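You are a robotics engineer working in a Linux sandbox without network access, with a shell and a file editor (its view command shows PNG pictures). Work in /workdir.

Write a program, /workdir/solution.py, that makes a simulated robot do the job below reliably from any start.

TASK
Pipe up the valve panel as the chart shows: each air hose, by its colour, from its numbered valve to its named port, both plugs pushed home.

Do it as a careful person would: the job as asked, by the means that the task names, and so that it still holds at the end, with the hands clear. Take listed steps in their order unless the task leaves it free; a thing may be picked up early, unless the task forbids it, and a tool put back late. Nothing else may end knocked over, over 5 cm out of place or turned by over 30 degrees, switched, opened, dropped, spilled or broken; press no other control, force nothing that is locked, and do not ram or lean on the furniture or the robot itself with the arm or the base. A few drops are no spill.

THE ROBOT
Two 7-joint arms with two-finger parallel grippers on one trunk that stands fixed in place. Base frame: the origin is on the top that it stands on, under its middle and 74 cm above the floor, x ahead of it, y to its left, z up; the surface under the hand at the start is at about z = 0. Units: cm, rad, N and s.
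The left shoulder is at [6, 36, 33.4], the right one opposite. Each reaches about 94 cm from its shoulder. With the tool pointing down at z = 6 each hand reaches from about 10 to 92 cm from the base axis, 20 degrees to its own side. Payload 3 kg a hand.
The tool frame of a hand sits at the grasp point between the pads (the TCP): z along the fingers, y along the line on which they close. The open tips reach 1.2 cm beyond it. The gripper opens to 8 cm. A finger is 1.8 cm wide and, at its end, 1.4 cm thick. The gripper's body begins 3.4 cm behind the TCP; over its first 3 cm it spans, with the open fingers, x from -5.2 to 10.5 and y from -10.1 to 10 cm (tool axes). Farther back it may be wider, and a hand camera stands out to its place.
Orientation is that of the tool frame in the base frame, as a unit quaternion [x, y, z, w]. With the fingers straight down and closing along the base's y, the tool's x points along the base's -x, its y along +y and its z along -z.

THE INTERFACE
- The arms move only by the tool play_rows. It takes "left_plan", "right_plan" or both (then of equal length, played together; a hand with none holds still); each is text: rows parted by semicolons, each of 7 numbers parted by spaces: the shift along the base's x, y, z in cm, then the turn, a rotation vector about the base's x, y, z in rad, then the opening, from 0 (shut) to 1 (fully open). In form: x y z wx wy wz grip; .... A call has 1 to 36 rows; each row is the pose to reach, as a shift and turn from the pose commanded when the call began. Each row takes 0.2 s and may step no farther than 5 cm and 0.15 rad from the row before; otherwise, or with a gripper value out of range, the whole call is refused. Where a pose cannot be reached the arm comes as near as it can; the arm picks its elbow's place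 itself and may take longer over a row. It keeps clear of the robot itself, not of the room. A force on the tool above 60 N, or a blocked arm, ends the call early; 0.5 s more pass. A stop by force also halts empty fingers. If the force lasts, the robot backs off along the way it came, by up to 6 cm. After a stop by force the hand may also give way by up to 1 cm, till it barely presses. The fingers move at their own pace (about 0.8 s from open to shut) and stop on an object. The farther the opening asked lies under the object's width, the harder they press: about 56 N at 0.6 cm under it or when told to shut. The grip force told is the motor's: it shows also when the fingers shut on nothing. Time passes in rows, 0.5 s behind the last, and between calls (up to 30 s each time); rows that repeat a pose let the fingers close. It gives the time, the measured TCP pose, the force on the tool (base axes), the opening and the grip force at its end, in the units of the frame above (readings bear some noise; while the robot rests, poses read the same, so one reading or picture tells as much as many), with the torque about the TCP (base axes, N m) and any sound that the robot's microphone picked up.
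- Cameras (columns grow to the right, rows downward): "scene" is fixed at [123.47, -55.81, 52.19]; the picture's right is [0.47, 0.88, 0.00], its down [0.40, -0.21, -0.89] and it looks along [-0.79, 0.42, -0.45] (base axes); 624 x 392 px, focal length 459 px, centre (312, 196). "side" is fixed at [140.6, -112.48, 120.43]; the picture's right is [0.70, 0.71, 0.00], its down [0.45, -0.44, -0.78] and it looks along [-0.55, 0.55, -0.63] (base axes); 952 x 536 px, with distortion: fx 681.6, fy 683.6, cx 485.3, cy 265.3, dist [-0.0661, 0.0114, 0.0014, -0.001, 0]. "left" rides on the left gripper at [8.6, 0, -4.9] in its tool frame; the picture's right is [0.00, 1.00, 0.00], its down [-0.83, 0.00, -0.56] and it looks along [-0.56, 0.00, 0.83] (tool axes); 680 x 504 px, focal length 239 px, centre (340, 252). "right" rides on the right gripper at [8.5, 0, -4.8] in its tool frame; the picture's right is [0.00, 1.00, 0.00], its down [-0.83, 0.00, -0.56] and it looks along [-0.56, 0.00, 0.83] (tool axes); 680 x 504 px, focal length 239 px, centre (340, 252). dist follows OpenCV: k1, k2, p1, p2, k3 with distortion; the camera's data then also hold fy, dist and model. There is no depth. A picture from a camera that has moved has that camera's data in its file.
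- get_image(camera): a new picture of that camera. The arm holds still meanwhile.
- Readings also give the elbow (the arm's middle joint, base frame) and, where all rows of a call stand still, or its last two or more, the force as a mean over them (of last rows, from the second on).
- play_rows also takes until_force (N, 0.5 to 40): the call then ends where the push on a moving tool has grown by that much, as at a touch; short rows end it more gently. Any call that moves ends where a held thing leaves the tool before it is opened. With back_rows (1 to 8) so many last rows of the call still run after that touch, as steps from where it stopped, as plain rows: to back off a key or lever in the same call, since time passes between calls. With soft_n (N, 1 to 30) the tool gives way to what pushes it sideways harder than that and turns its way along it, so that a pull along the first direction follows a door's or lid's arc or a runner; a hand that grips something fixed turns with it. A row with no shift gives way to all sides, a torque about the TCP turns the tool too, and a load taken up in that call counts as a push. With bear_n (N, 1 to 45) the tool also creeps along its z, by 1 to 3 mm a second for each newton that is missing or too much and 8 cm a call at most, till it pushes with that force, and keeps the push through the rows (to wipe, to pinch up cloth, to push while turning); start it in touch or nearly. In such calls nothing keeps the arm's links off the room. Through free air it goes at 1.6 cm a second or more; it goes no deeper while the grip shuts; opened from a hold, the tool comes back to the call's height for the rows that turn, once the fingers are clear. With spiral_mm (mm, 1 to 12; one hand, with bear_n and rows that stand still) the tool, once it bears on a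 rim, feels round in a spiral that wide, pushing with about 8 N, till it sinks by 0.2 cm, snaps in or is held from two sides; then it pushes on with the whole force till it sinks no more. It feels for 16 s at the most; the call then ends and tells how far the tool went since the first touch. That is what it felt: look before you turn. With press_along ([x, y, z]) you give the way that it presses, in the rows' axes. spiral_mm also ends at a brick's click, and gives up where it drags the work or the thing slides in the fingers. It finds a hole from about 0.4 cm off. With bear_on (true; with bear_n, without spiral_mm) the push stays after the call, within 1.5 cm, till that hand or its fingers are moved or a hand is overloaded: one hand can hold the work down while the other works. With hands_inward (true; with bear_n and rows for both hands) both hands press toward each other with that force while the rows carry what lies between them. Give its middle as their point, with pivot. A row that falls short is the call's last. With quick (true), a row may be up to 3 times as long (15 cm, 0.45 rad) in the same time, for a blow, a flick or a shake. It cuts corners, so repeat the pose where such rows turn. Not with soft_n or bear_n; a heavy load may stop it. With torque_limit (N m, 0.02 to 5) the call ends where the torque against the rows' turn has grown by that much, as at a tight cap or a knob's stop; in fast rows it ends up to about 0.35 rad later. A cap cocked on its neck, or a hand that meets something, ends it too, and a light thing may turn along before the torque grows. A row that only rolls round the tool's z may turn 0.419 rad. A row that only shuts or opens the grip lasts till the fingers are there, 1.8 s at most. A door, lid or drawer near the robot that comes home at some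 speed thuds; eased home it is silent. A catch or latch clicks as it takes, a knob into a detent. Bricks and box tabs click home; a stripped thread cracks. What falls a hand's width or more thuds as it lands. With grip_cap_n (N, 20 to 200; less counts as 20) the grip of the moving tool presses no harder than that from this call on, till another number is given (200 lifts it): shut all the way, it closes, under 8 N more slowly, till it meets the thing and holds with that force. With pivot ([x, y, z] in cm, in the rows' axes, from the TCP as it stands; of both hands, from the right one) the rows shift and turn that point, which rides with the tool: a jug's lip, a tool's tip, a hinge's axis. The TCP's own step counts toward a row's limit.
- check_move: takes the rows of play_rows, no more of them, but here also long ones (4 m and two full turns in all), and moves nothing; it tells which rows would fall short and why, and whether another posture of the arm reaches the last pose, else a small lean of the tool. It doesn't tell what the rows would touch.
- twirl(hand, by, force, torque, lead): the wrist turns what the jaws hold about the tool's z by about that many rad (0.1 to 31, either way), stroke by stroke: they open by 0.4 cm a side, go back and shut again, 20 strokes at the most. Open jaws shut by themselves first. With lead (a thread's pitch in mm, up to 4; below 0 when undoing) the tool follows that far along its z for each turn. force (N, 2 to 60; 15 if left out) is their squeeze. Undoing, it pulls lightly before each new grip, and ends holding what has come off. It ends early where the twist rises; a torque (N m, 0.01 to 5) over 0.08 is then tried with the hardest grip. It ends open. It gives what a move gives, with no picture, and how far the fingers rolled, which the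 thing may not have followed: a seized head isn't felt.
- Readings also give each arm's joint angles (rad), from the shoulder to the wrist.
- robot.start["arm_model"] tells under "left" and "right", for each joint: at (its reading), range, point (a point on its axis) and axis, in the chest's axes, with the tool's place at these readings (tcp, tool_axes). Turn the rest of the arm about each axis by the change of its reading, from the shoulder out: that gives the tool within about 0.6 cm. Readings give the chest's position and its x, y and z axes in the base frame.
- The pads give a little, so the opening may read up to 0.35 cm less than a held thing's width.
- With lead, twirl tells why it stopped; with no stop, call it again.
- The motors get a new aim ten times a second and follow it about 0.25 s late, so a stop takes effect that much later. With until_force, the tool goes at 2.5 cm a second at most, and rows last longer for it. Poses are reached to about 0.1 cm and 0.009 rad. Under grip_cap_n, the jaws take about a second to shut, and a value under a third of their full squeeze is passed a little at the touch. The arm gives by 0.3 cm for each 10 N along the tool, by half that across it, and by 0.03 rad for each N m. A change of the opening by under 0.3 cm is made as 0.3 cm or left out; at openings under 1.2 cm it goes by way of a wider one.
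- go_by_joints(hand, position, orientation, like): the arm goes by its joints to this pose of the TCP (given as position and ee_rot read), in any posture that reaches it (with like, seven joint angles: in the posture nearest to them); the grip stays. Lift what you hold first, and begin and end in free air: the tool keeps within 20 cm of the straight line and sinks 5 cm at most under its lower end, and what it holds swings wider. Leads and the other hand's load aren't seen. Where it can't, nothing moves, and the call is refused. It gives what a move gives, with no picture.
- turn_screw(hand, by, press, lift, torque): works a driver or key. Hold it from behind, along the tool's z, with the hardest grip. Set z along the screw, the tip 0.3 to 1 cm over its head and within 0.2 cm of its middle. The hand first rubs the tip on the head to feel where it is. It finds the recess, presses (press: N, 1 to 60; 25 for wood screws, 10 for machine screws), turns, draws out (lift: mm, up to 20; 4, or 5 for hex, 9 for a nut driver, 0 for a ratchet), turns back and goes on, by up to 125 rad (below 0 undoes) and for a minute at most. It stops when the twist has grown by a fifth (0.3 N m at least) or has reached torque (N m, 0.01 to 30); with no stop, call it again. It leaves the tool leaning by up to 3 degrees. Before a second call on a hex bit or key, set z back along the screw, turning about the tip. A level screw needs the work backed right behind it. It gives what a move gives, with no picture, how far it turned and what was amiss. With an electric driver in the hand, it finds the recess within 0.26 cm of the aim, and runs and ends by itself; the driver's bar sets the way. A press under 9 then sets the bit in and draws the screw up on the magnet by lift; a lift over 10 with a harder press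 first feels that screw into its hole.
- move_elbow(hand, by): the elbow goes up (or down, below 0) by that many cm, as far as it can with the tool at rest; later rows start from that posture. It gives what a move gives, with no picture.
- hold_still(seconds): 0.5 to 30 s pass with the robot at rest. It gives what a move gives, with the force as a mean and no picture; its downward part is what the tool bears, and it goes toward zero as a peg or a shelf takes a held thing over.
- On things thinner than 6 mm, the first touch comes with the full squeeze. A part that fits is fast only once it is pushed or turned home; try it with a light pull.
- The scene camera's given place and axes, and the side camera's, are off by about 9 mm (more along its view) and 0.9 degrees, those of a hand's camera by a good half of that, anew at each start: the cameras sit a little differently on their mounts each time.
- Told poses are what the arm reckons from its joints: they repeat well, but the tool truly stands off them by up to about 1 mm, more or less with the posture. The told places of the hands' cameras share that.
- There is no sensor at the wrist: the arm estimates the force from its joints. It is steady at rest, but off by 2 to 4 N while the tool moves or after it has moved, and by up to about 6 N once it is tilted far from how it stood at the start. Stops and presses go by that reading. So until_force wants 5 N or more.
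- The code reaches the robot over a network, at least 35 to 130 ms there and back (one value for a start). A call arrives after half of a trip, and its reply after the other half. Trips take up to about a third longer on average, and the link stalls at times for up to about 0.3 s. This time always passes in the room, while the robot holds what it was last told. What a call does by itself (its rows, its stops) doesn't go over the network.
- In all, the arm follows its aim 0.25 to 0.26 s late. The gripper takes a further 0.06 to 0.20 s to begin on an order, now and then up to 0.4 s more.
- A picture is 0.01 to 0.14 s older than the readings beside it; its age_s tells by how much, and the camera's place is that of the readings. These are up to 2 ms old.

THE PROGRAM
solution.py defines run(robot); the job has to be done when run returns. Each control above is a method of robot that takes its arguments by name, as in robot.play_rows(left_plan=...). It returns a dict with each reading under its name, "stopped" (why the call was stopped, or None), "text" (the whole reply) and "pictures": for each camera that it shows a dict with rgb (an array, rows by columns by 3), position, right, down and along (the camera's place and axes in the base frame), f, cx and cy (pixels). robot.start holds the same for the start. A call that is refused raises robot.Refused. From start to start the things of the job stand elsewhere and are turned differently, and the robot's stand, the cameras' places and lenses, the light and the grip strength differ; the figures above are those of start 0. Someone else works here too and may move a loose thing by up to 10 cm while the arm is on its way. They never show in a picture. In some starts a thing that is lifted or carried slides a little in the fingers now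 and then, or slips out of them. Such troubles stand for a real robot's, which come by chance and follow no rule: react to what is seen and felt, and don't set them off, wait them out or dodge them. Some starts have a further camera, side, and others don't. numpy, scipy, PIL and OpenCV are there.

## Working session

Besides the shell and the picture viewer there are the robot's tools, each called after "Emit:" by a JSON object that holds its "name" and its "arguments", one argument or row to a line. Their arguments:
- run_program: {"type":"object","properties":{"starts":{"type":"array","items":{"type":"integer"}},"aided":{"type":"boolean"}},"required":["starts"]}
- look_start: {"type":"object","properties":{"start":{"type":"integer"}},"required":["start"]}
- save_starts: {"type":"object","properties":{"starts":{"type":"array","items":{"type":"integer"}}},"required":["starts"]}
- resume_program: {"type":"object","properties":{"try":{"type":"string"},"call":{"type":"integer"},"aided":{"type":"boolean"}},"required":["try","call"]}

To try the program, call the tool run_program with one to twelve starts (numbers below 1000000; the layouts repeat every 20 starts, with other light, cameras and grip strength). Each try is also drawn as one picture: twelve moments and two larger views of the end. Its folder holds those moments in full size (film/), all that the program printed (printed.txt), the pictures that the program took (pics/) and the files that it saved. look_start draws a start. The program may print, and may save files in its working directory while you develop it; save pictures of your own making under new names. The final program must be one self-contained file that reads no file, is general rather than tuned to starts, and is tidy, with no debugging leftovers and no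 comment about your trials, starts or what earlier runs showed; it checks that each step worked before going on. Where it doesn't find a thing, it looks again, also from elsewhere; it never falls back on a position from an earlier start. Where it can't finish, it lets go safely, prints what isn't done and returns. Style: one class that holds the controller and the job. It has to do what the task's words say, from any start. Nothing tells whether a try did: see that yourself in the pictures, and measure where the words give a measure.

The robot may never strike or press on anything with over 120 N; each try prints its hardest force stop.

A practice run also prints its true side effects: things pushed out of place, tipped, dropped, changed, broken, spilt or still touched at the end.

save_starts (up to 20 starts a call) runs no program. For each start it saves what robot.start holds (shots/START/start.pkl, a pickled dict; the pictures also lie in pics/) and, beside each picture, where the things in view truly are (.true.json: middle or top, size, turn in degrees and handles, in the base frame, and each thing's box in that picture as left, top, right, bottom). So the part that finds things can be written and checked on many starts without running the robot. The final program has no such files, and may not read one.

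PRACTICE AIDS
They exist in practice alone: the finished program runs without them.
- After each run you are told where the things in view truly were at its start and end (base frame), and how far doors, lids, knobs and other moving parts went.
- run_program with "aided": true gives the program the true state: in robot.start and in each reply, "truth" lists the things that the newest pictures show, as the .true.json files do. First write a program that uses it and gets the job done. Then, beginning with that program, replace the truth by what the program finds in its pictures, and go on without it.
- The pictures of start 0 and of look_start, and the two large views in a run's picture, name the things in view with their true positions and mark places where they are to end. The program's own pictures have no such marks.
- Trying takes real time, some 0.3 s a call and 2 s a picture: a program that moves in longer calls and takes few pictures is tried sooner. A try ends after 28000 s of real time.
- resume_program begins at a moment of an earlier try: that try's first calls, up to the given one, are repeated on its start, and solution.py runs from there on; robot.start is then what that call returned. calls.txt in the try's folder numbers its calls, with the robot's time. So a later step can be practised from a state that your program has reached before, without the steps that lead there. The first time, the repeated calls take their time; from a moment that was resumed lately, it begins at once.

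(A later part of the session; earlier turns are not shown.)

View /workdir/tmp/endA.png

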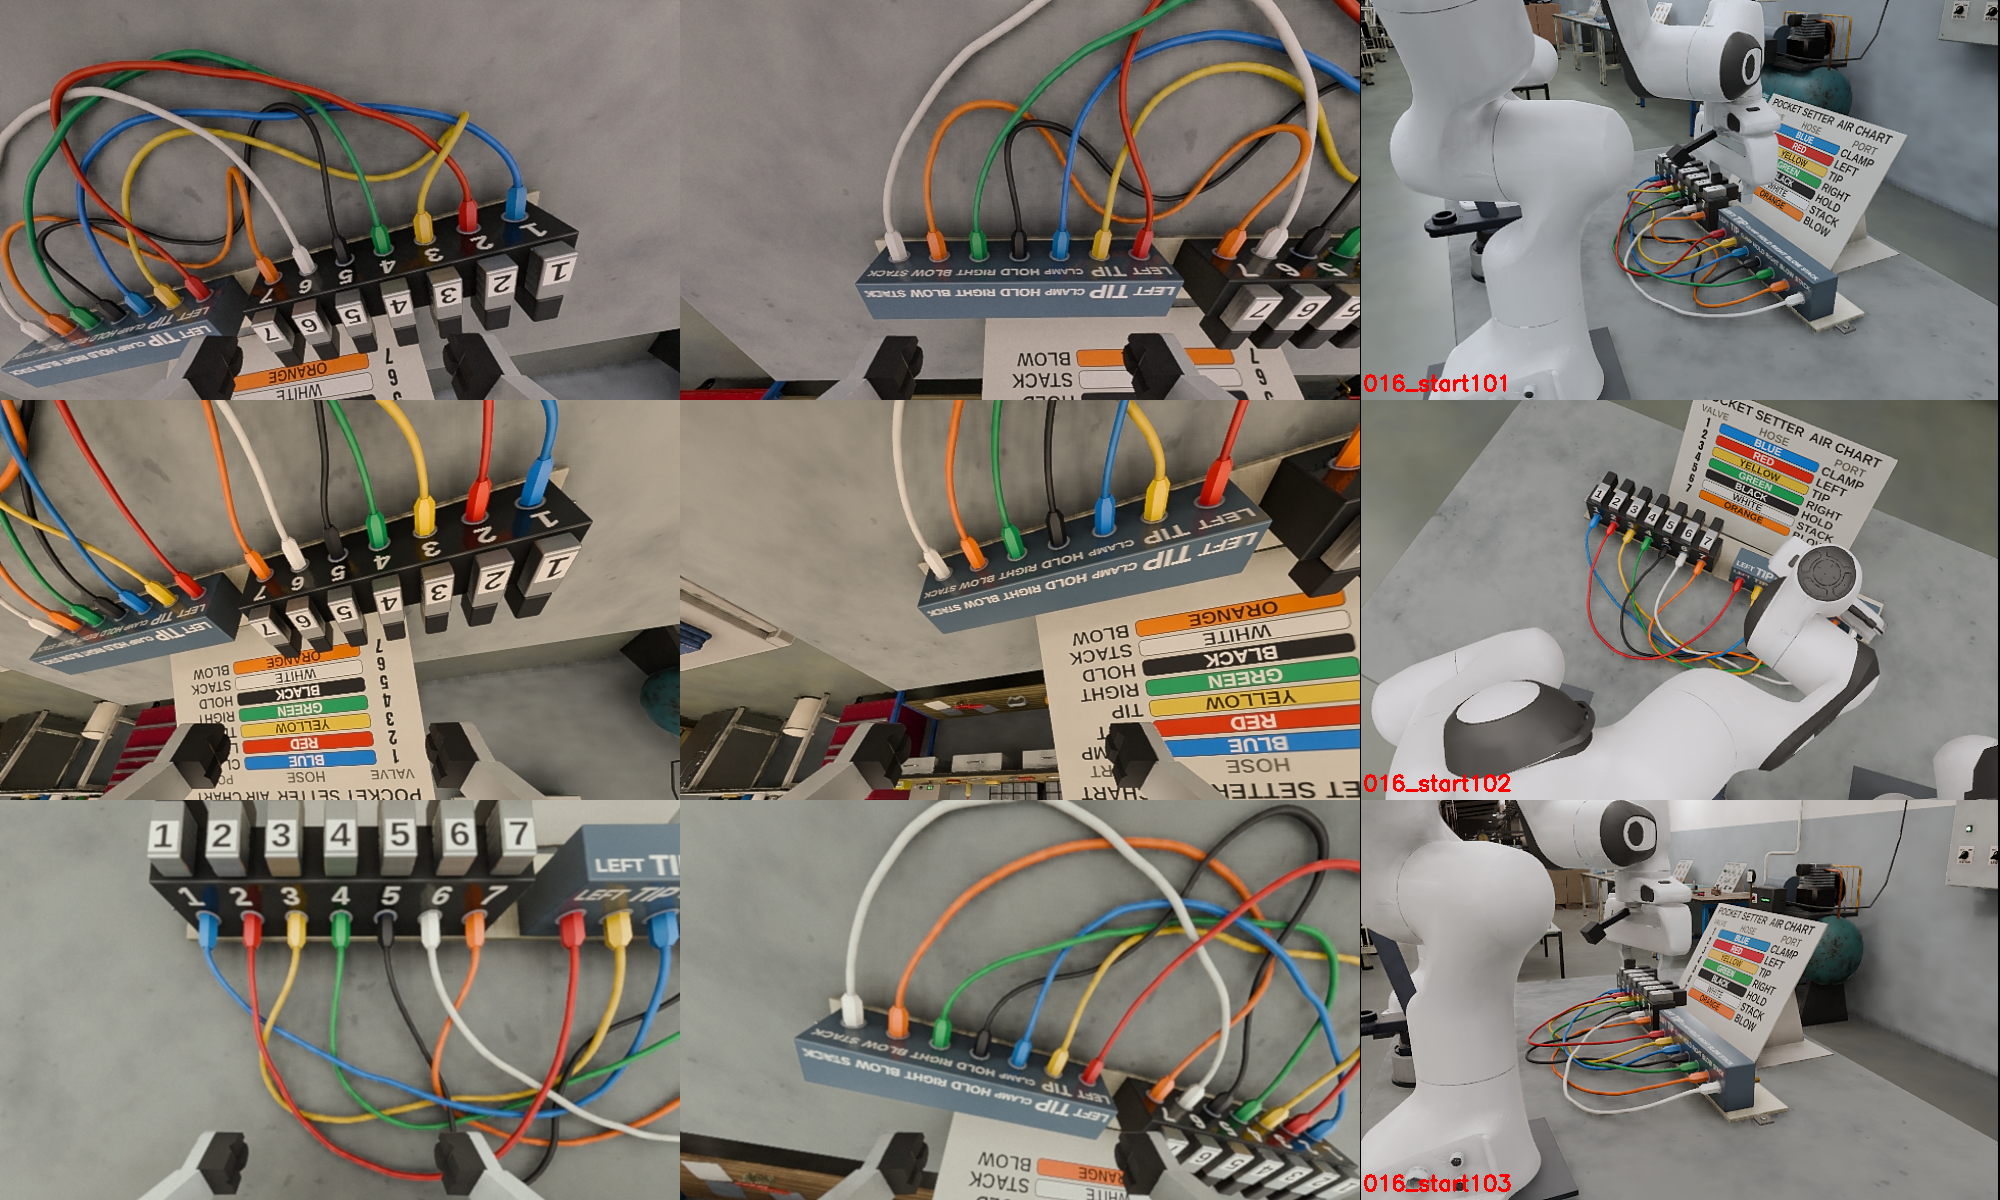

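View /workdir/tmp/endB.png

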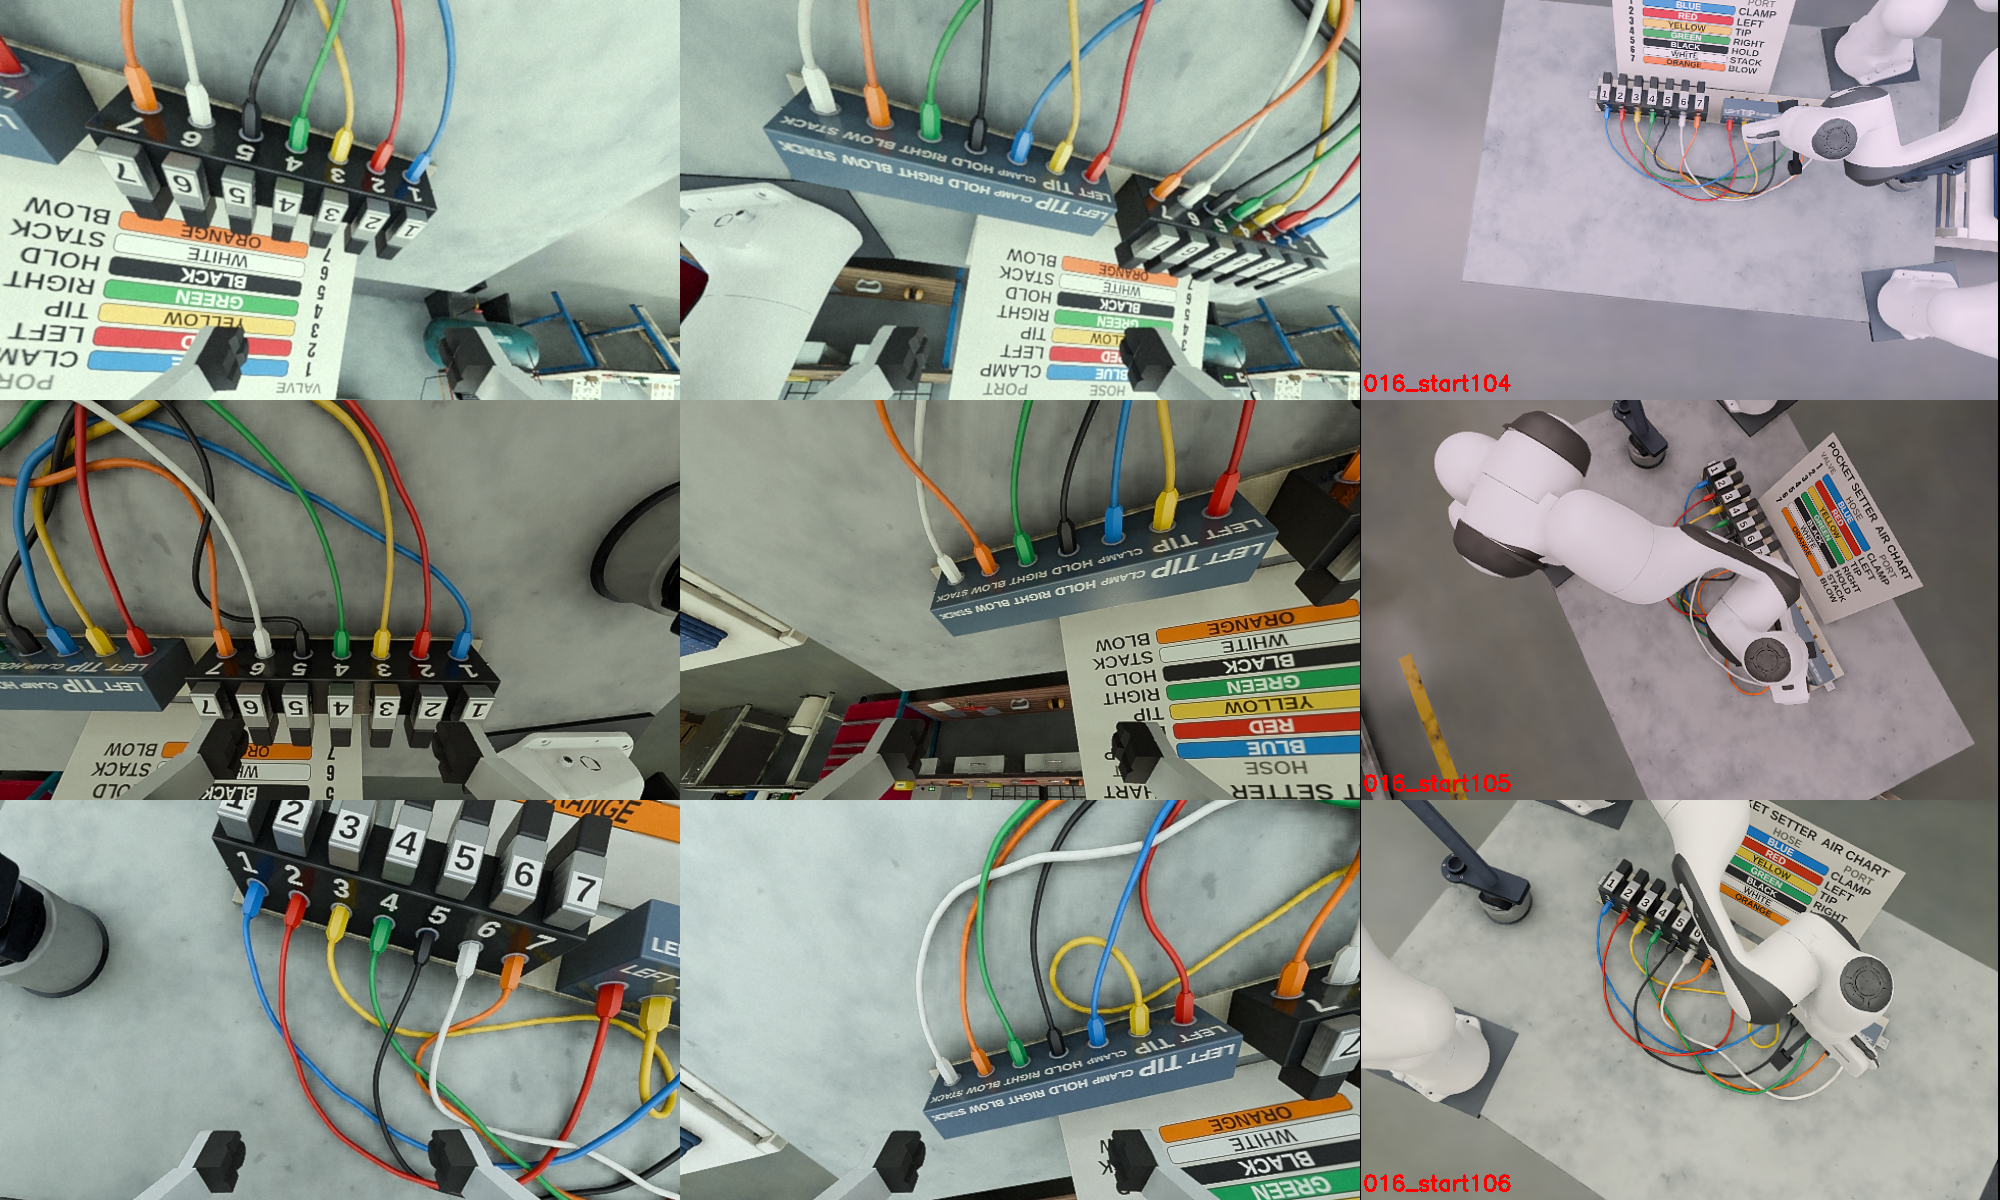

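View /workdir/tmp/endC.png

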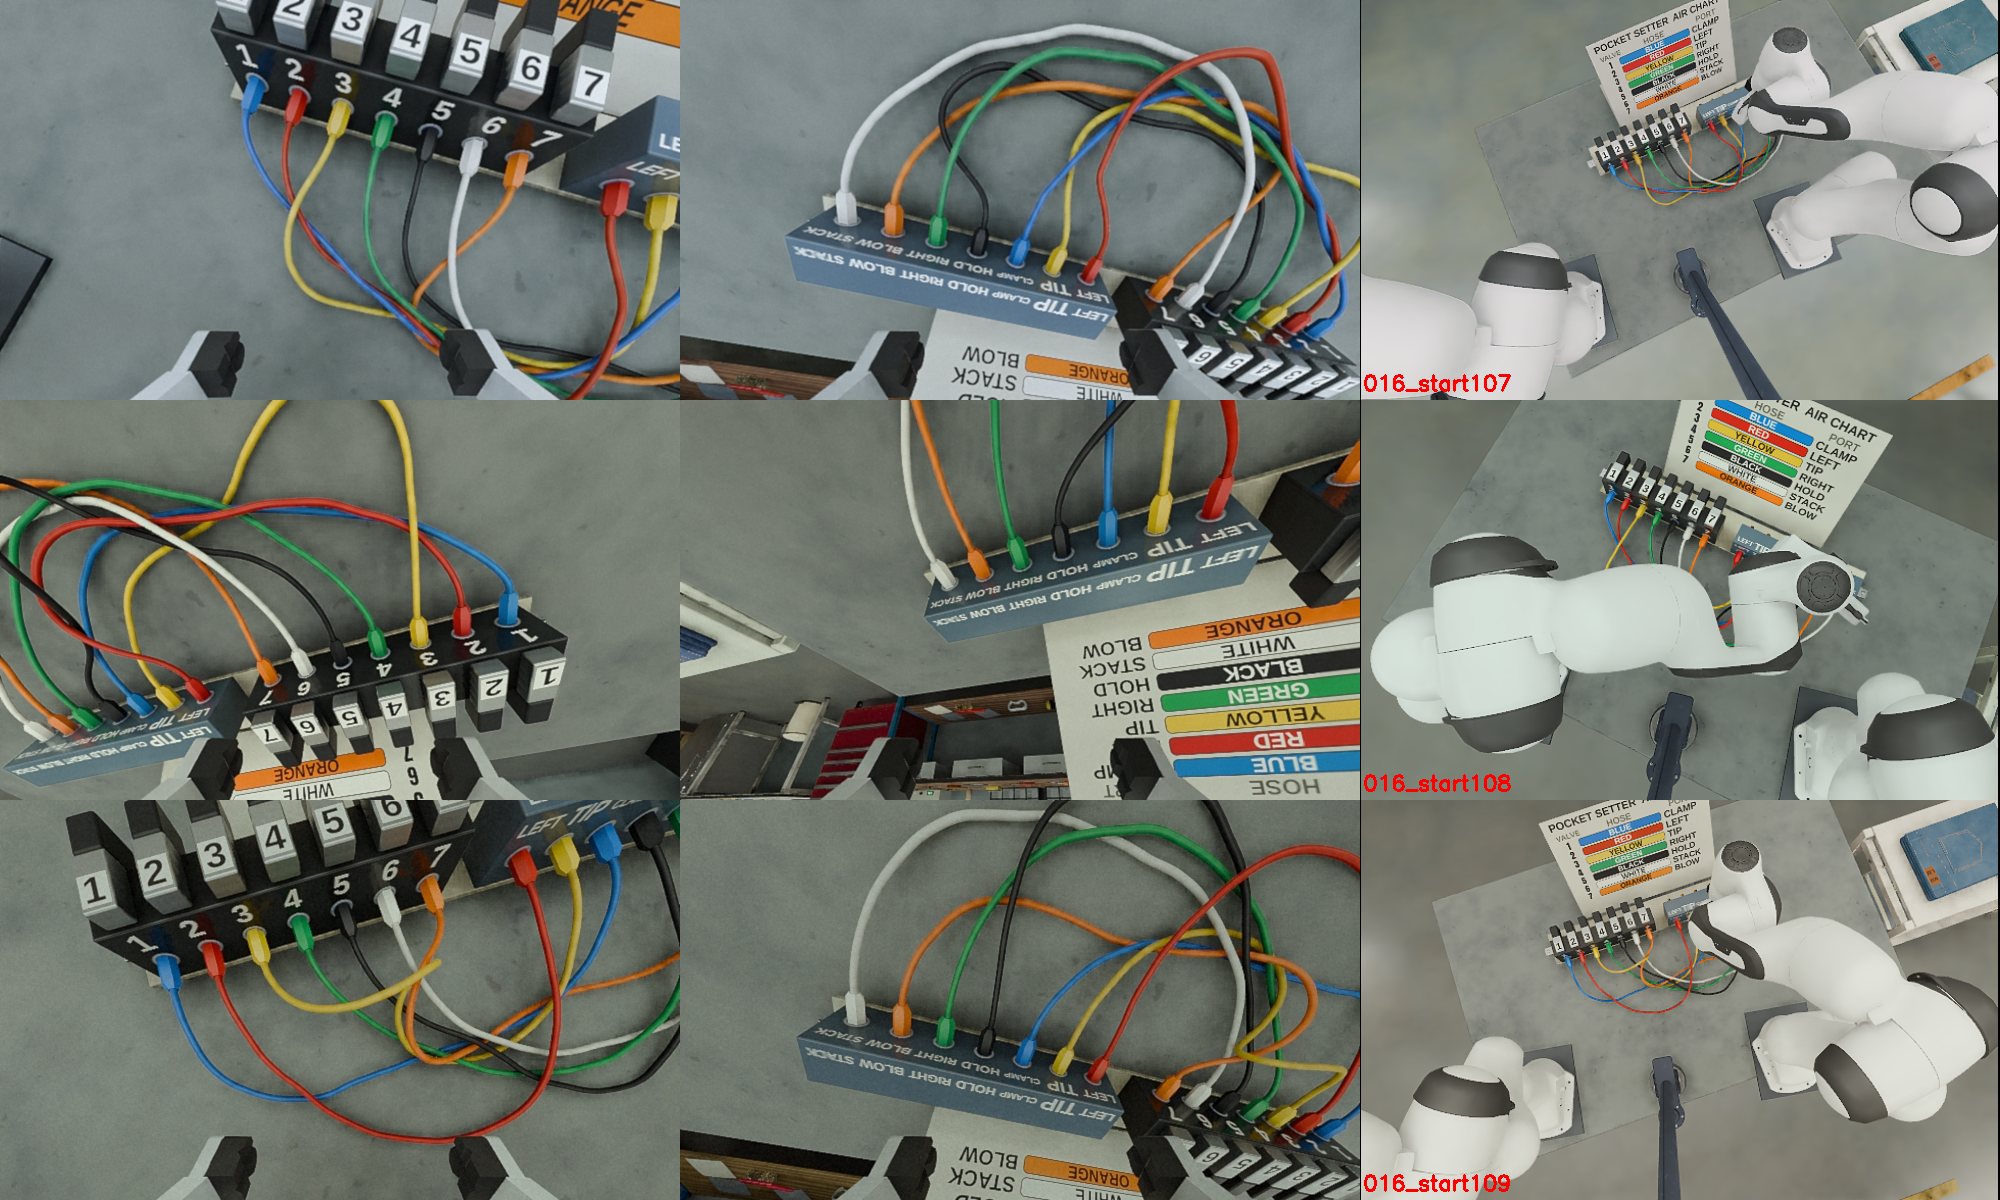

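```bash
cd /workdir && sed -n 1,480p solution.py
```

```text
"""Pipes up the valve panel as its chart shows.

The hand cameras find the panel, measure its sockets and read the chart. Then, round by round, the
robot traces the hoses on the table and takes one loose plug to its socket, where it pushes till the
plug snaps in. A plug that is out of reach or hemmed in is laid free first.

Lengths are in cm, angles in rad and forces in N. A pose is a place with the tool's axes.
"""
from contextlib import suppress
from itertools import islice, product
from types import SimpleNamespace as Bag

import cv2
import numpy as np
from scipy.ndimage import map_coordinates
from scipy.optimize import least_squares, linear_sum_assignment
from scipy.spatial.transform import Rotation

UP = np.array([0.0, 0.0, 1.0])

# The robot.
HANDS = ("left", "right")
OTHER = {"left": "right", "right": "left"}
PARKED = np.array([-1.1, -0.6, 0, 2.1, 0, 1.4, -0.8])
RAISE = np.array([0, -0.5, 0, -0.3, 0, 0, 0])
JOINT_ROOM = 0.08
FINGER = 1.4
OPEN = 8.0
NARROW = 2.3
CAMERA_PLACE = np.array([8.7, 0.0, -4.9])
CAMERA_AXES = np.array([[0, -0.827, -0.562], [1, 0, 0], [0, -0.562, 0.827]])

# The make of the panel. Its place, pitch and height are measured at every start.
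ROWS = 7
PITCH = 4.2
FIRST_PORT = 34.2
SOCKET_HEIGHT = 4.0
VALVE_TOP = 9.9
PORT_TOP = 8.2

# The make of the hoses, between and about the middles of their plugs.
HOSE_LENGTH = 63
PLUG_RADIUS = 0.72
PLUG_TIP = 2.2
STEM = 1.5

# How a plug is held: the TCP's place behind its middle; the fingers' lean, the camera ahead of the
# plug or behind it, and the hand's roll about the plug at the socket.
GRIP_BACK = 1.0
PLUG_GRIPS = [(lean, ahead, roll) for roll in (0, 0.22, -0.22)
              for lean, ahead in ((0.32, True), (0.5, True), (0.38, False), (0.22, False), (0.7, True))]

# How a plug is worked home: the push (N), and how far its nose is turned up and aside.
PUSHES = ((20, 0.02, 0), (28, 0.03, 0), (35, 0.03, 0), (35, 0.12, 0), (35, -0.05, 0), (35, 0.2, 0),
          (39, 0.04, 0.05), (39, 0.04, -0.05), (44, 0, 0), (44, 0.1, 0), (44, -0.1, 0))

# Where the hands stand to look for the panel: ahead, and to either side.
SEARCH_SPOTS = ((54, 20), (62, 38), (40, 30))

# Where the camera stands to look over the table: along the panel, out from it, up.
SURVEY_SPOTS = ((30, 20, 42), (30, 25, 50), (14, 16, 40), (46, 16, 40))
ROUNDS = 120


# ---------------------------------------------------------------- geometry and pictures


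def unit(v):
    v = np.asarray(v, float)
    return v / np.linalg.norm(v, axis=-1, keepdims=True)


def level(angle):
    """The horizontal unit vector with this bearing."""
    return np.array([np.cos(angle), np.sin(angle), 0.0])


def bearing(v):
    return float(np.arctan2(v[1], v[0]))


def turn(vector):
    return Rotation.from_rotvec(vector).as_matrix()


def turn_between(start, end):
    return Rotation.from_matrix(end @ np.swapaxes(start, -1, -2)).as_rotvec()


def tool_axes(heading, lean, camera_ahead=True):
    """The tool's axes with the fingers leaning from straight down toward a heading."""
    z = np.sin(lean) * level(heading) - np.cos(lean) * UP
    x = (np.cos(lean) * level(heading) + np.sin(lean) * UP) * (1 if camera_ahead else -1)
    return np.column_stack([x, np.cross(z, x), z])


def make_view(picture, camera):
    """A picture with its camera; pixel centres lie at whole numbers."""
    axes = np.column_stack([picture["right"], picture["down"], picture["along"]])
    return Bag(camera=camera, rgb=np.ascontiguousarray(picture["rgb"]),
               place=np.array(picture["position"], float),
               axes=Rotation.from_matrix(axes).as_matrix(),
               focal=picture["f"], centre=np.array([picture["cx"], picture["cy"]]) - 0.5)


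def remount(view, error):
    """The view with its camera shifted and turned by a mounting error."""
    return Bag(**{**vars(view), "place": view.place + view.axes @ error[:3],
                  "axes": view.axes @ turn(error[3:])})


def project(view, points):
    """Pixels of points in space; those behind the camera land far outside."""
    local = (np.asarray(points) - view.place) @ view.axes
    ray = local[..., :2] / np.maximum(local[..., 2:], 1e-3)
    return np.clip(view.centre + view.focal * ray, -9999, 9999)


def in_frame(view, pixels, margin=2):
    """Which pixels lie in the part of a hand's picture that the fingers leave free."""
    size = np.array([view.rgb.shape[1], view.centre[1] + 0.33 * view.focal])
    return ((pixels >= margin) & (pixels <= size - 1 - margin)).all(-1)


def find_pads(views):
    """The pixels that the open fingers' black pads take up in all these views of one hand."""
    dark = np.max([view.rgb for view in views], axis=(0, 3)) < 100
    below = (np.arange(len(dark)) - views[0].centre[1]) / views[0].focal
    return (cv2.erode(np.uint8(dark), disc(2)) > 0) & (abs(below - 0.46) < 0.2)[:, None]


def sample(image, pixels):
    """The image's values at a two-dimensional array of pixels."""
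    return cv2.remap(image, pixels.astype(np.float32), None, cv2.INTER_LINEAR,
                     borderMode=cv2.BORDER_REPLICATE)


def lattice(origin, across, down, columns, rows):
    """The points of a plane, laid out like a picture."""
    return origin + columns[None, :, None] * across + rows[:, None, None] * down


def span(low, high, step):
    return low + step * np.arange(round((high - low) / step) + 1)


def ramp(value, zero, one):
    return np.clip((value - zero) / (one - zero), 0, 1).astype(np.float32)


def disc(radius):
    size = 2 * int(round(radius)) + 1
    return cv2.getStructuringElement(cv2.MORPH_ELLIPSE, (size, size))


# ---------------------------------------------------------------- the panel
# Panel coordinates run from the first valve's socket: along the row, into the panel, up.


def make_panel(fit):
    """The panel from its first socket's place, its yaw, its pitch and the first port's offset."""
    along, inward = level(fit[3]), level(fit[3] + np.pi / 2)
    offsets = np.r_[np.arange(ROWS) * fit[4], fit[5] + np.arange(ROWS) * fit[4]]
    return Bag(fit=fit, origin=fit[:3], along=along, inward=inward, heading=bearing(inward),
               axes=np.column_stack([along, inward, UP]), length=offsets[-1], pitch=fit[4],
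               sockets=fit[:3] + offsets[:, None] * along, table=fit[2] - SOCKET_HEIGHT,
               seated=set())


def on_table(panel, along, out, height=0.0):
    """The point so far along the panel, out from its face and above the table."""
    return panel.origin + panel.axes @ [along, -out, height - SOCKET_HEIGHT]


def above(panel, place, height):
    """The point straight over or under a place at this height above the table."""
    return np.r_[place[:2], panel.table + height]


def guess_panel(views):
    """A rough panel from overhead views, by its row of white valves with black coils; or None."""
    xs, ys = span(-10, 115, 0.5), span(-80, 80, 0.5)
    tops = []
    for view in views:
        pixels = project(view, lattice(VALVE_TOP * UP, level(0), level(np.pi / 2), xs, ys))
        grey = sample(view.rgb, pixels).mean(-1) / np.median(view.rgb)
        tops.append(np.float32(in_frame(view, pixels) * np.clip(grey - 1, -0.6, 0.4)))
    x, y = np.meshgrid(span(-17, 17, 0.5), span(-17, 17, 0.5))
    best, found = 0.2, None
    for yaw in np.radians(np.arange(0, 360, 1.5)):
        along, depth = x * np.cos(yaw) + y * np.sin(yaw), y * np.cos(yaw) - x * np.sin(yaw)
        comb = np.cos(2 * np.pi * along / PITCH) * (abs(along) < PITCH * ROWS / 2)
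        valves, coils = ramp(abs(depth - 2.7), 2.5, 2.0), ramp(abs(depth - 6.5), 1.8, 1.3)
        kernel = comb * (valves - coils) + 0.4 * np.maximum(comb, 0) * (valves - 1.45 * coils)
        score = np.max([cv2.filter2D(top, -1, 2 * kernel / abs(kernel).sum()) for top in tops], 0)
        if score.max() > best:
            best, (row, column) = score.max(), np.unravel_index(score.argmax(), score.shape)
            first = np.array([xs[column], ys[row], SOCKET_HEIGHT]) - 3 * PITCH * level(yaw)
            found = make_panel(np.r_[first, yaw, PITCH, FIRST_PORT])
    return found


def ring_pattern():
    """An empty socket from the front: a dark bore in a blue collar in a steel ring."""
    radius = np.hypot(*np.meshgrid(span(-1.35, 1.35, 0.05), span(-1.35, 1.35, 0.05)))
    pattern = np.zeros(radius.shape + (3,)) + (30, 35, 42)
    for edge, colour in ((1.1, (160, 160, 165)), (0.8, (20, 80, 160)), (0.36, (15, 15, 15))):
        pattern += ramp(radius, edge + 0.025, edge - 0.025)[..., None] * (colour - pattern)
    return cv2.GaussianBlur(pattern.astype(np.float32), (0, 0), 1.4)


RING_PATTERN = ring_pattern()


def sockets_in_view(view, panel):
    rays = panel.sockets - view.place
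    return np.flatnonzero(in_frame(view, project(view, panel.sockets), 12)
                          & (unit(rays) @ panel.inward > 0.3))


def find_rings(view, panel, wide, tall):
    """Numbers and pixels of the empty sockets that show near where the panel puts them."""
    columns, rows = span(-1.35 - wide, 1.35 + wide, 0.05), span(-1.35 - tall, 1.35 + tall, 0.05)
    numbers, pixels = [], []
    for number in sockets_in_view(view, panel):
        socket = panel.sockets[number]
        patch = sample(view.rgb, project(view, lattice(socket, panel.along, UP, columns, rows)))
        score = cv2.matchTemplate(patch.astype(np.float32), RING_PATTERN, cv2.TM_CCOEFF_NORMED)
        row, column = np.unravel_index(score.argmax(), score.shape)
        if score.max() < 0.78 or not (0 < row < len(score) - 1 and 0 < column < len(score.T) - 1):
            continue
        fine = [(after - before) / (4 * peak - 2 * before - 2 * after) for before, peak, after
                in (score[row, column - 1:column + 2], score[row - 1:row + 2, column])]
        shift = (np.array([column, row]) + fine) * 0.05 - [wide, tall]
        numbers.append(number)
        pixels.append(project(view, socket + shift[0] * panel.along + shift[1] * UP))
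    return numbers, np.array(pixels)


def adjust(panel, mounts, sightings):
    """Fits the panel and the hand cameras' mounting errors to all sightings of sockets."""
    def misfits(values):
        sockets = make_panel(values[:6]).sockets
        errors = dict(zip(HANDS, values[6:].reshape(2, 6)))
        parts = [(values[4:6] - [PITCH, FIRST_PORT]) * [0.5, 0.06],
                 values[6:] * np.tile([0.2, 0.2, 0.1, 15, 15, 15], 2)]
        for view, numbers, pixels in sightings:
            seen = project(remount(view, errors[view.camera]), sockets[numbers])
            distance = np.linalg.norm(sockets[numbers] - view.place, axis=1, keepdims=True)
            parts.append(((seen - pixels) * np.minimum(distance, 25) / view.focal).ravel())
        return np.concatenate(parts)

    start = np.r_[panel.fit, mounts["left"], mounts["right"]]
    values = least_squares(misfits, start, loss="soft_l1", f_scale=0.1, x_scale="jac").x
    return make_panel(values[:6]), dict(zip(HANDS, values[6:].reshape(2, 6)))


# ---------------------------------------------------------------- the hoses


def hue_and_chroma(colours):
    red, green, blue = np.moveaxis(colours, -1, 0)
    a, b = red - (green + blue) / 2, 0.866 * (green - blue)
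    return (np.degrees(np.arctan2(b, a)) + 60) % 360 - 60, np.hypot(a, b)


def split_red_from_orange(hues):
    """The hue midway between red and orange in this light."""
    split = 11.0
    for _ in range(6):
        red, orange = hues[abs(hues - split + 9) < 9], hues[abs(hues - split - 9) < 9]
        if min(len(red), len(orange)) > 100:
            split = (np.median(red) + np.median(orange)) / 2
    return split


def name_hues(hue, split, spare=0):
    """For each colour, which hues belong to it."""
    bands = {"red": (split - 22, split), "orange": (split, split + 20), "yellow": (split + 20, 65),
             "green": (105, 170), "blue": (190, 235)}
    return {colour: ramp(np.minimum(hue - low, high - hue) + spare, -2, 2)
            for colour, (low, high) in bands.items()}


def colour_signs(picture, step, palette):
    """For each colour: how strongly a hose and a plug of it show, and the least that counts as full."""
    balanced = picture / np.median(picture, axis=(0, 1))
    grey = np.uint8(np.clip(100 * balanced.mean(-1), 1, 255))
    near = cv2.morphologyEx(cv2.blur(grey, (3, 3)), cv2.MORPH_CLOSE, disc(1.5 / step))
    ground = cv2.medianBlur(near, 2 * round(4.5 / step) + 1)
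    hue, chroma = hue_and_chroma(balanced * 100 / np.maximum(ground, 80)[..., None])
    neutral, smooth = ramp(chroma, 0.2, 0.1), cv2.GaussianBlur(grey, (0, 0), 0.08 / step)
    glow = smooth / ground - 1
    ridge = smooth / cv2.morphologyEx(smooth, cv2.MORPH_OPEN, disc(1.2 / step)) - 1
    if palette is None:
        contrast = np.quantile(neutral * np.minimum(glow, ridge), 1 - 10 / step ** 2 / grey.size)
        palette = Bag(split=split_red_from_orange(hue[chroma > 0.3]), white=np.clip(contrast, 0.05, 0.33))
    hoses, plugs = name_hues(hue, palette.split), name_hues(hue, palette.split, 4)
    signs = {colour: (hoses[colour] * chroma, plugs[colour] * chroma, 0.33) for colour in hoses}
    white = (neutral * ramp(glow, 0.2 * palette.white - 0.04, 0.55 * palette.white - 0.01)
             * ramp(ridge / palette.white, 0.2, 0.8))
    light = grey / np.maximum(0.5 * ground + 0.5 * np.minimum(near, ground), 70)
    dark = np.float32(neutral * np.minimum(0.7 - light, 0.34))
    black = neutral * cv2.morphologyEx(dark, cv2.MORPH_CLOSE, disc(0.45 / step))
    black = cv2.morphologyEx(black, cv2.MORPH_OPEN, disc(0.21 / step - 1))
    return {**signs, "white": (white, white, 1), "black": (black, black, 0.34)}, palette


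def map_table(view, panel, middle, size, step, palette=None):
    """The table from above, as layers of likeness (0 to 1) for each colour."""
    corner = middle - size[0] / 2 * panel.along + size[1] / 2 * panel.inward
    points = lattice(corner, panel.along, -panel.inward, *(span(0, side, step) for side in size))
    pixels, coarse = project(view, points), cv2.resize(points, (2 * size[0], 2 * size[1]))
    sight = np.min([room_distance(panel, coarse + part * (view.place - coarse))
                    for part in span(0, 0.7, 0.1)], axis=0)
    plates = np.maximum(abs(points[..., 0] - 2) - 4, abs(abs(points[..., 1]) - 36)) < 11
    seen = in_frame(view, pixels) & (cv2.resize(sight, points.shape[1::-1]) > 0.8)
    picture = sample(cv2.GaussianBlur(view.rgb, (0, 0), 0.6), pixels)
    picture[~seen] = np.median(picture[seen], axis=0) if seen.any() else 128
    signs, palette = colour_signs(picture, step, palette)
    layers, plugs = {}, {}
    for colour, (hose, plug, least) in signs.items():
        valid = seen & ~plates if colour == "black" else seen
        full = max(np.quantile(hose * valid, 1 - 2 / (size[0] * size[1])), least)
        layers[colour], plugs[colour] = (ramp(sign * valid, 0.25 * full, 0.8 * full) for sign in (hose, plug))
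    others = {colour: np.max([layers[name] for name in layers if name != colour], axis=0)
              * (1 - plugs[colour]) for colour in layers}
    return Bag(corner=corner, axes=np.column_stack([panel.along, -panel.inward]) / step, step=step,
               points=points, layers=layers, plugs=plugs, others=others, seen=seen, palette=palette,
               eye=view.place)


def read_map(table, layer, points):
    pixels = (points - table.corner) @ table.axes
    return map_coordinates(layer, np.moveaxis(pixels[..., ::-1], -1, 0), order=1, mode="nearest")


def patch(place, heading, lengthwise, crosswise):
    """The points of a level rectangle, laid out about a place and a heading."""
    return lattice(place, level(heading), level(heading + np.pi / 2), lengthwise, crosswise)


def crowding(table, colour, place, heading, long, wide):
    """The area (cm2) that other hoses cover in a rectangle with these half sides."""
    points = patch(place, heading, span(-long, long, 0.2), span(-wide, wide, 0.2))
    return 0.04 * (read_map(table, table.others[colour], points) > 0.6).sum()


def hemmed_in(table, plug):
    """Whether another hose lies where the fingers have to stand beside this plug."""
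    middle = plug.place - GRIP_BACK * level(plug.heading)
    return crowding(table, plug.colour, middle, plug.heading, 1.2, 2.6) > 0.15


def centre_on_hose(table, colour, place, heading):
    """The middle of the hose that passes near a place; None if there is none."""
    points = patch(place, heading, span(-0.8, 0.8, 0.2), span(-3, 3, 0.05))
    profile = np.convolve(read_map(table, table.plugs[colour], points).mean(1),
                          np.hanning(17) / 8, "same")
    return points[profile.argmax()].mean(0) if profile.max() > 0.3 else None


def straddle(table, colour, place, heading, widest=OPEN):
    """Where fingers that close across a heading tread on and take in the least of other hoses."""
    lengthwise, aside = span(-1.1, 1.1, 0.1), span(-6, 6, 0.1)
    points = patch(place, heading, lengthwise, aside)
    own, others = ((ramp(read_map(table, layers[colour], points), 0.3, 0.8)
                    * ramp(abs(lengthwise), 1.2, 0.5)).max(1) for layers in (table.plugs, table.others))
    apart = aside - aside[:, None]
    trodden = ((np.maximum(own, abs(aside) < 0.35) * ramp(abs(apart), 1.2, 0.5)).max(1) ** 2
               + (others * ramp(abs(apart), 1.0, 0.3)).max(1) ** 2)
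    strays = abs(np.cumsum(others) - others[aside < 0].sum()) / 6
    costs = 10 * trodden + 10 * strays + 0.2 * abs(aside)
    costs = np.where((aside[:, None] < -1.25) & (aside > 1.25) & (apart < widest + FINGER),
                     costs[:, None] + costs, np.inf)
    low, high = aside[list(np.unravel_index(costs.argmin(), costs.shape))]
    return Bag(place=place + (low + high) / 2 * level(heading + np.pi / 2),
               opening=high - low - FINGER, cost=costs.min())


def dragged(line, index, steps, swings):
    """How a hose comes to lie if its point at index is carried by each step and turned by each swing."""
    lines = np.tile(line @ [1, 1j, 0], (len(steps), 1))
    for _ in range(4):
        old = lines.copy()
        lines[:, index] += steps @ [1, 1j, 0] / 4
        for k in [*range(index - 1, -1, -1), *range(index + 1, len(line))]:
            last = k + np.sign(index - k)
            link = old[:, k] - old[:, last] + 1e-9
            trailing = np.angle(8 + (old[:, last] - lines[:, last]) / link)
            stiff = np.exp(-((k - index) / 11) ** 2)
            lines[:, k] = lines[:, last] + link * np.exp(1j * (stiff * swings / 4 + (1 - stiff) * trailing))
    return np.stack([lines.real, lines.imag, np.full(lines.shape, line[0, 2])], -1)


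def follow(table, gain, place):
    """The smooth line from a place that gathers the most gain: its score and its points."""
    bends, headings = span(-0.5, 0.5, 0.1), np.arange(6) * np.pi / 3
    lines, scores = np.tile(place, (6, 1, 1)), np.zeros(6)
    best, line = 0, lines[0]
    for _ in range(HOSE_LENGTH + 8):
        headings = (headings[:, None] + bends).ravel()
        lines = np.repeat(lines, len(bends), axis=0)
        ends = lines[:, -1] + np.column_stack([np.cos(headings), np.sin(headings), 0 * headings])
        again = np.linalg.norm(lines - ends[:, None], axis=-1).min(1) < 0.8
        scores = (scores[:, None] - 3 * bends ** 2).ravel() + read_map(table, gain, ends) - again
        order = np.argsort(-scores)
        cells = np.round(np.column_stack([ends[:, :2] * 3, headings * 5])) @ [1e6, 1e3, 1]
        keep = order[np.sort(np.unique(cells[order], return_index=True)[1])[:80]]
        lines = np.concatenate([lines, ends[:, None]], axis=1)[keep]
        headings, scores = headings[keep], scores[keep]
        if scores[0] > best:
            best, line = scores[0], lines[0]
    return best, line


def longest_stretch(table, colour, layer):
    """The longest unbroken run of hose in a layer; it may pass under other hoses."""
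    covered = np.maximum(table.others[colour], ~table.seen)
    gain = np.maximum(layer, 0.15 * covered) - 0.25
    _, pieces, sizes, _ = cv2.connectedComponentsWithStats(np.uint8(layer > 0.4))
    found = [(0, np.empty((0, 3)))]
    for piece in 1 + np.argsort(-sizes[1:, cv2.CC_STAT_AREA])[:3]:
        seed = table.points[pieces == piece][layer[pieces == piece].argmax()]
        if not any((np.linalg.norm(line - seed, axis=1) < 1).any() for _, line in found):
            found.append(follow(table, gain, follow(table, gain, seed)[1][-1]))
    return max(found, key=lambda pair: pair[0])[1]


def gap_cost(table, line, more):
    """How unlikely it is that one stretch of hose goes on as the other; hidden parts count little."""
    open_table = cv2.erode(np.uint8(table.seen), disc(1.2 / table.step))
    seen = read_map(table, open_table, np.linspace(line[-1], more[0], 12)).mean()
    return np.linalg.norm(line[-1] - more[0]) * (0.2 + 0.8 * seen)


def find_hose(table, colour):
    """Points a centimetre apart along the hose of this colour, as far as it shows."""
    layer = cv2.GaussianBlur(table.layers[colour], (0, 0), 0.15 / table.step)
    line = longest_stretch(table, colour, layer)
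    while 8 < len(line) < HOSE_LENGTH - 3:
        pixels = np.int32((line - table.corner) @ table.axes)
        cv2.polylines(layer, [pixels], False, 0, round(1.8 / table.step))
        more = longest_stretch(table, colour, layer)
        if len(more) < 4:
            break
        line, more = min(product((line, line[::-1]), (more, more[::-1])),
                         key=lambda pair: gap_cost(table, *pair))
        gap = round(np.linalg.norm(line[-1] - more[0]))
        if gap_cost(table, line, more) > 6 or len(line) + gap + len(more) > HOSE_LENGTH + 9:
            break
        line = np.vstack([line, np.linspace(line[-1], more[0], gap + 1)[1:-1], more])
    return line


def plug_pattern():
    """Where a plug and its hose's end show their colour from above, and how much that counts."""
    lengthwise, crosswise = span(-4.0, 3.4, 0.15), span(-1.35, 1.35, 0.15)
    ahead, aside = np.meshgrid(lengthwise, abs(crosswise))
    radius = np.interp(ahead, [-2.3, -1.6], [0.33, 0.78])
    shown = ramp(aside - radius, 0.15, -0.15) * ramp(ahead, 0.9, 0.6)
    weight = np.where(ahead < -2.6, 0.6, 1.0) * ~((aside < 0.5) & (ahead > 0.9) & (ahead < 2.3))
    return Bag(lengthwise=lengthwise, crosswise=crosswise, shown=shown,
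               weight=weight / np.linalg.norm(weight * shown))


PLUG_PATTERN = plug_pattern()


def fit_plug(table, colour, place, heading):
    """The plug of this colour near a place and heading, with the share of it that fits badly."""
    pattern, nudges = PLUG_PATTERN, 0.03 * np.eye(3)

    def misfits(values):
        points = patch(np.r_[values[:2], 0], values[2], pattern.lengthwise, pattern.crosswise)
        shown = read_map(table, table.plugs[colour], points)
        covered = read_map(table, table.others[colour], points)
        return (pattern.weight * (shown - pattern.shown) * (1 - 0.4 * covered)).ravel()

    def slopes(values):
```

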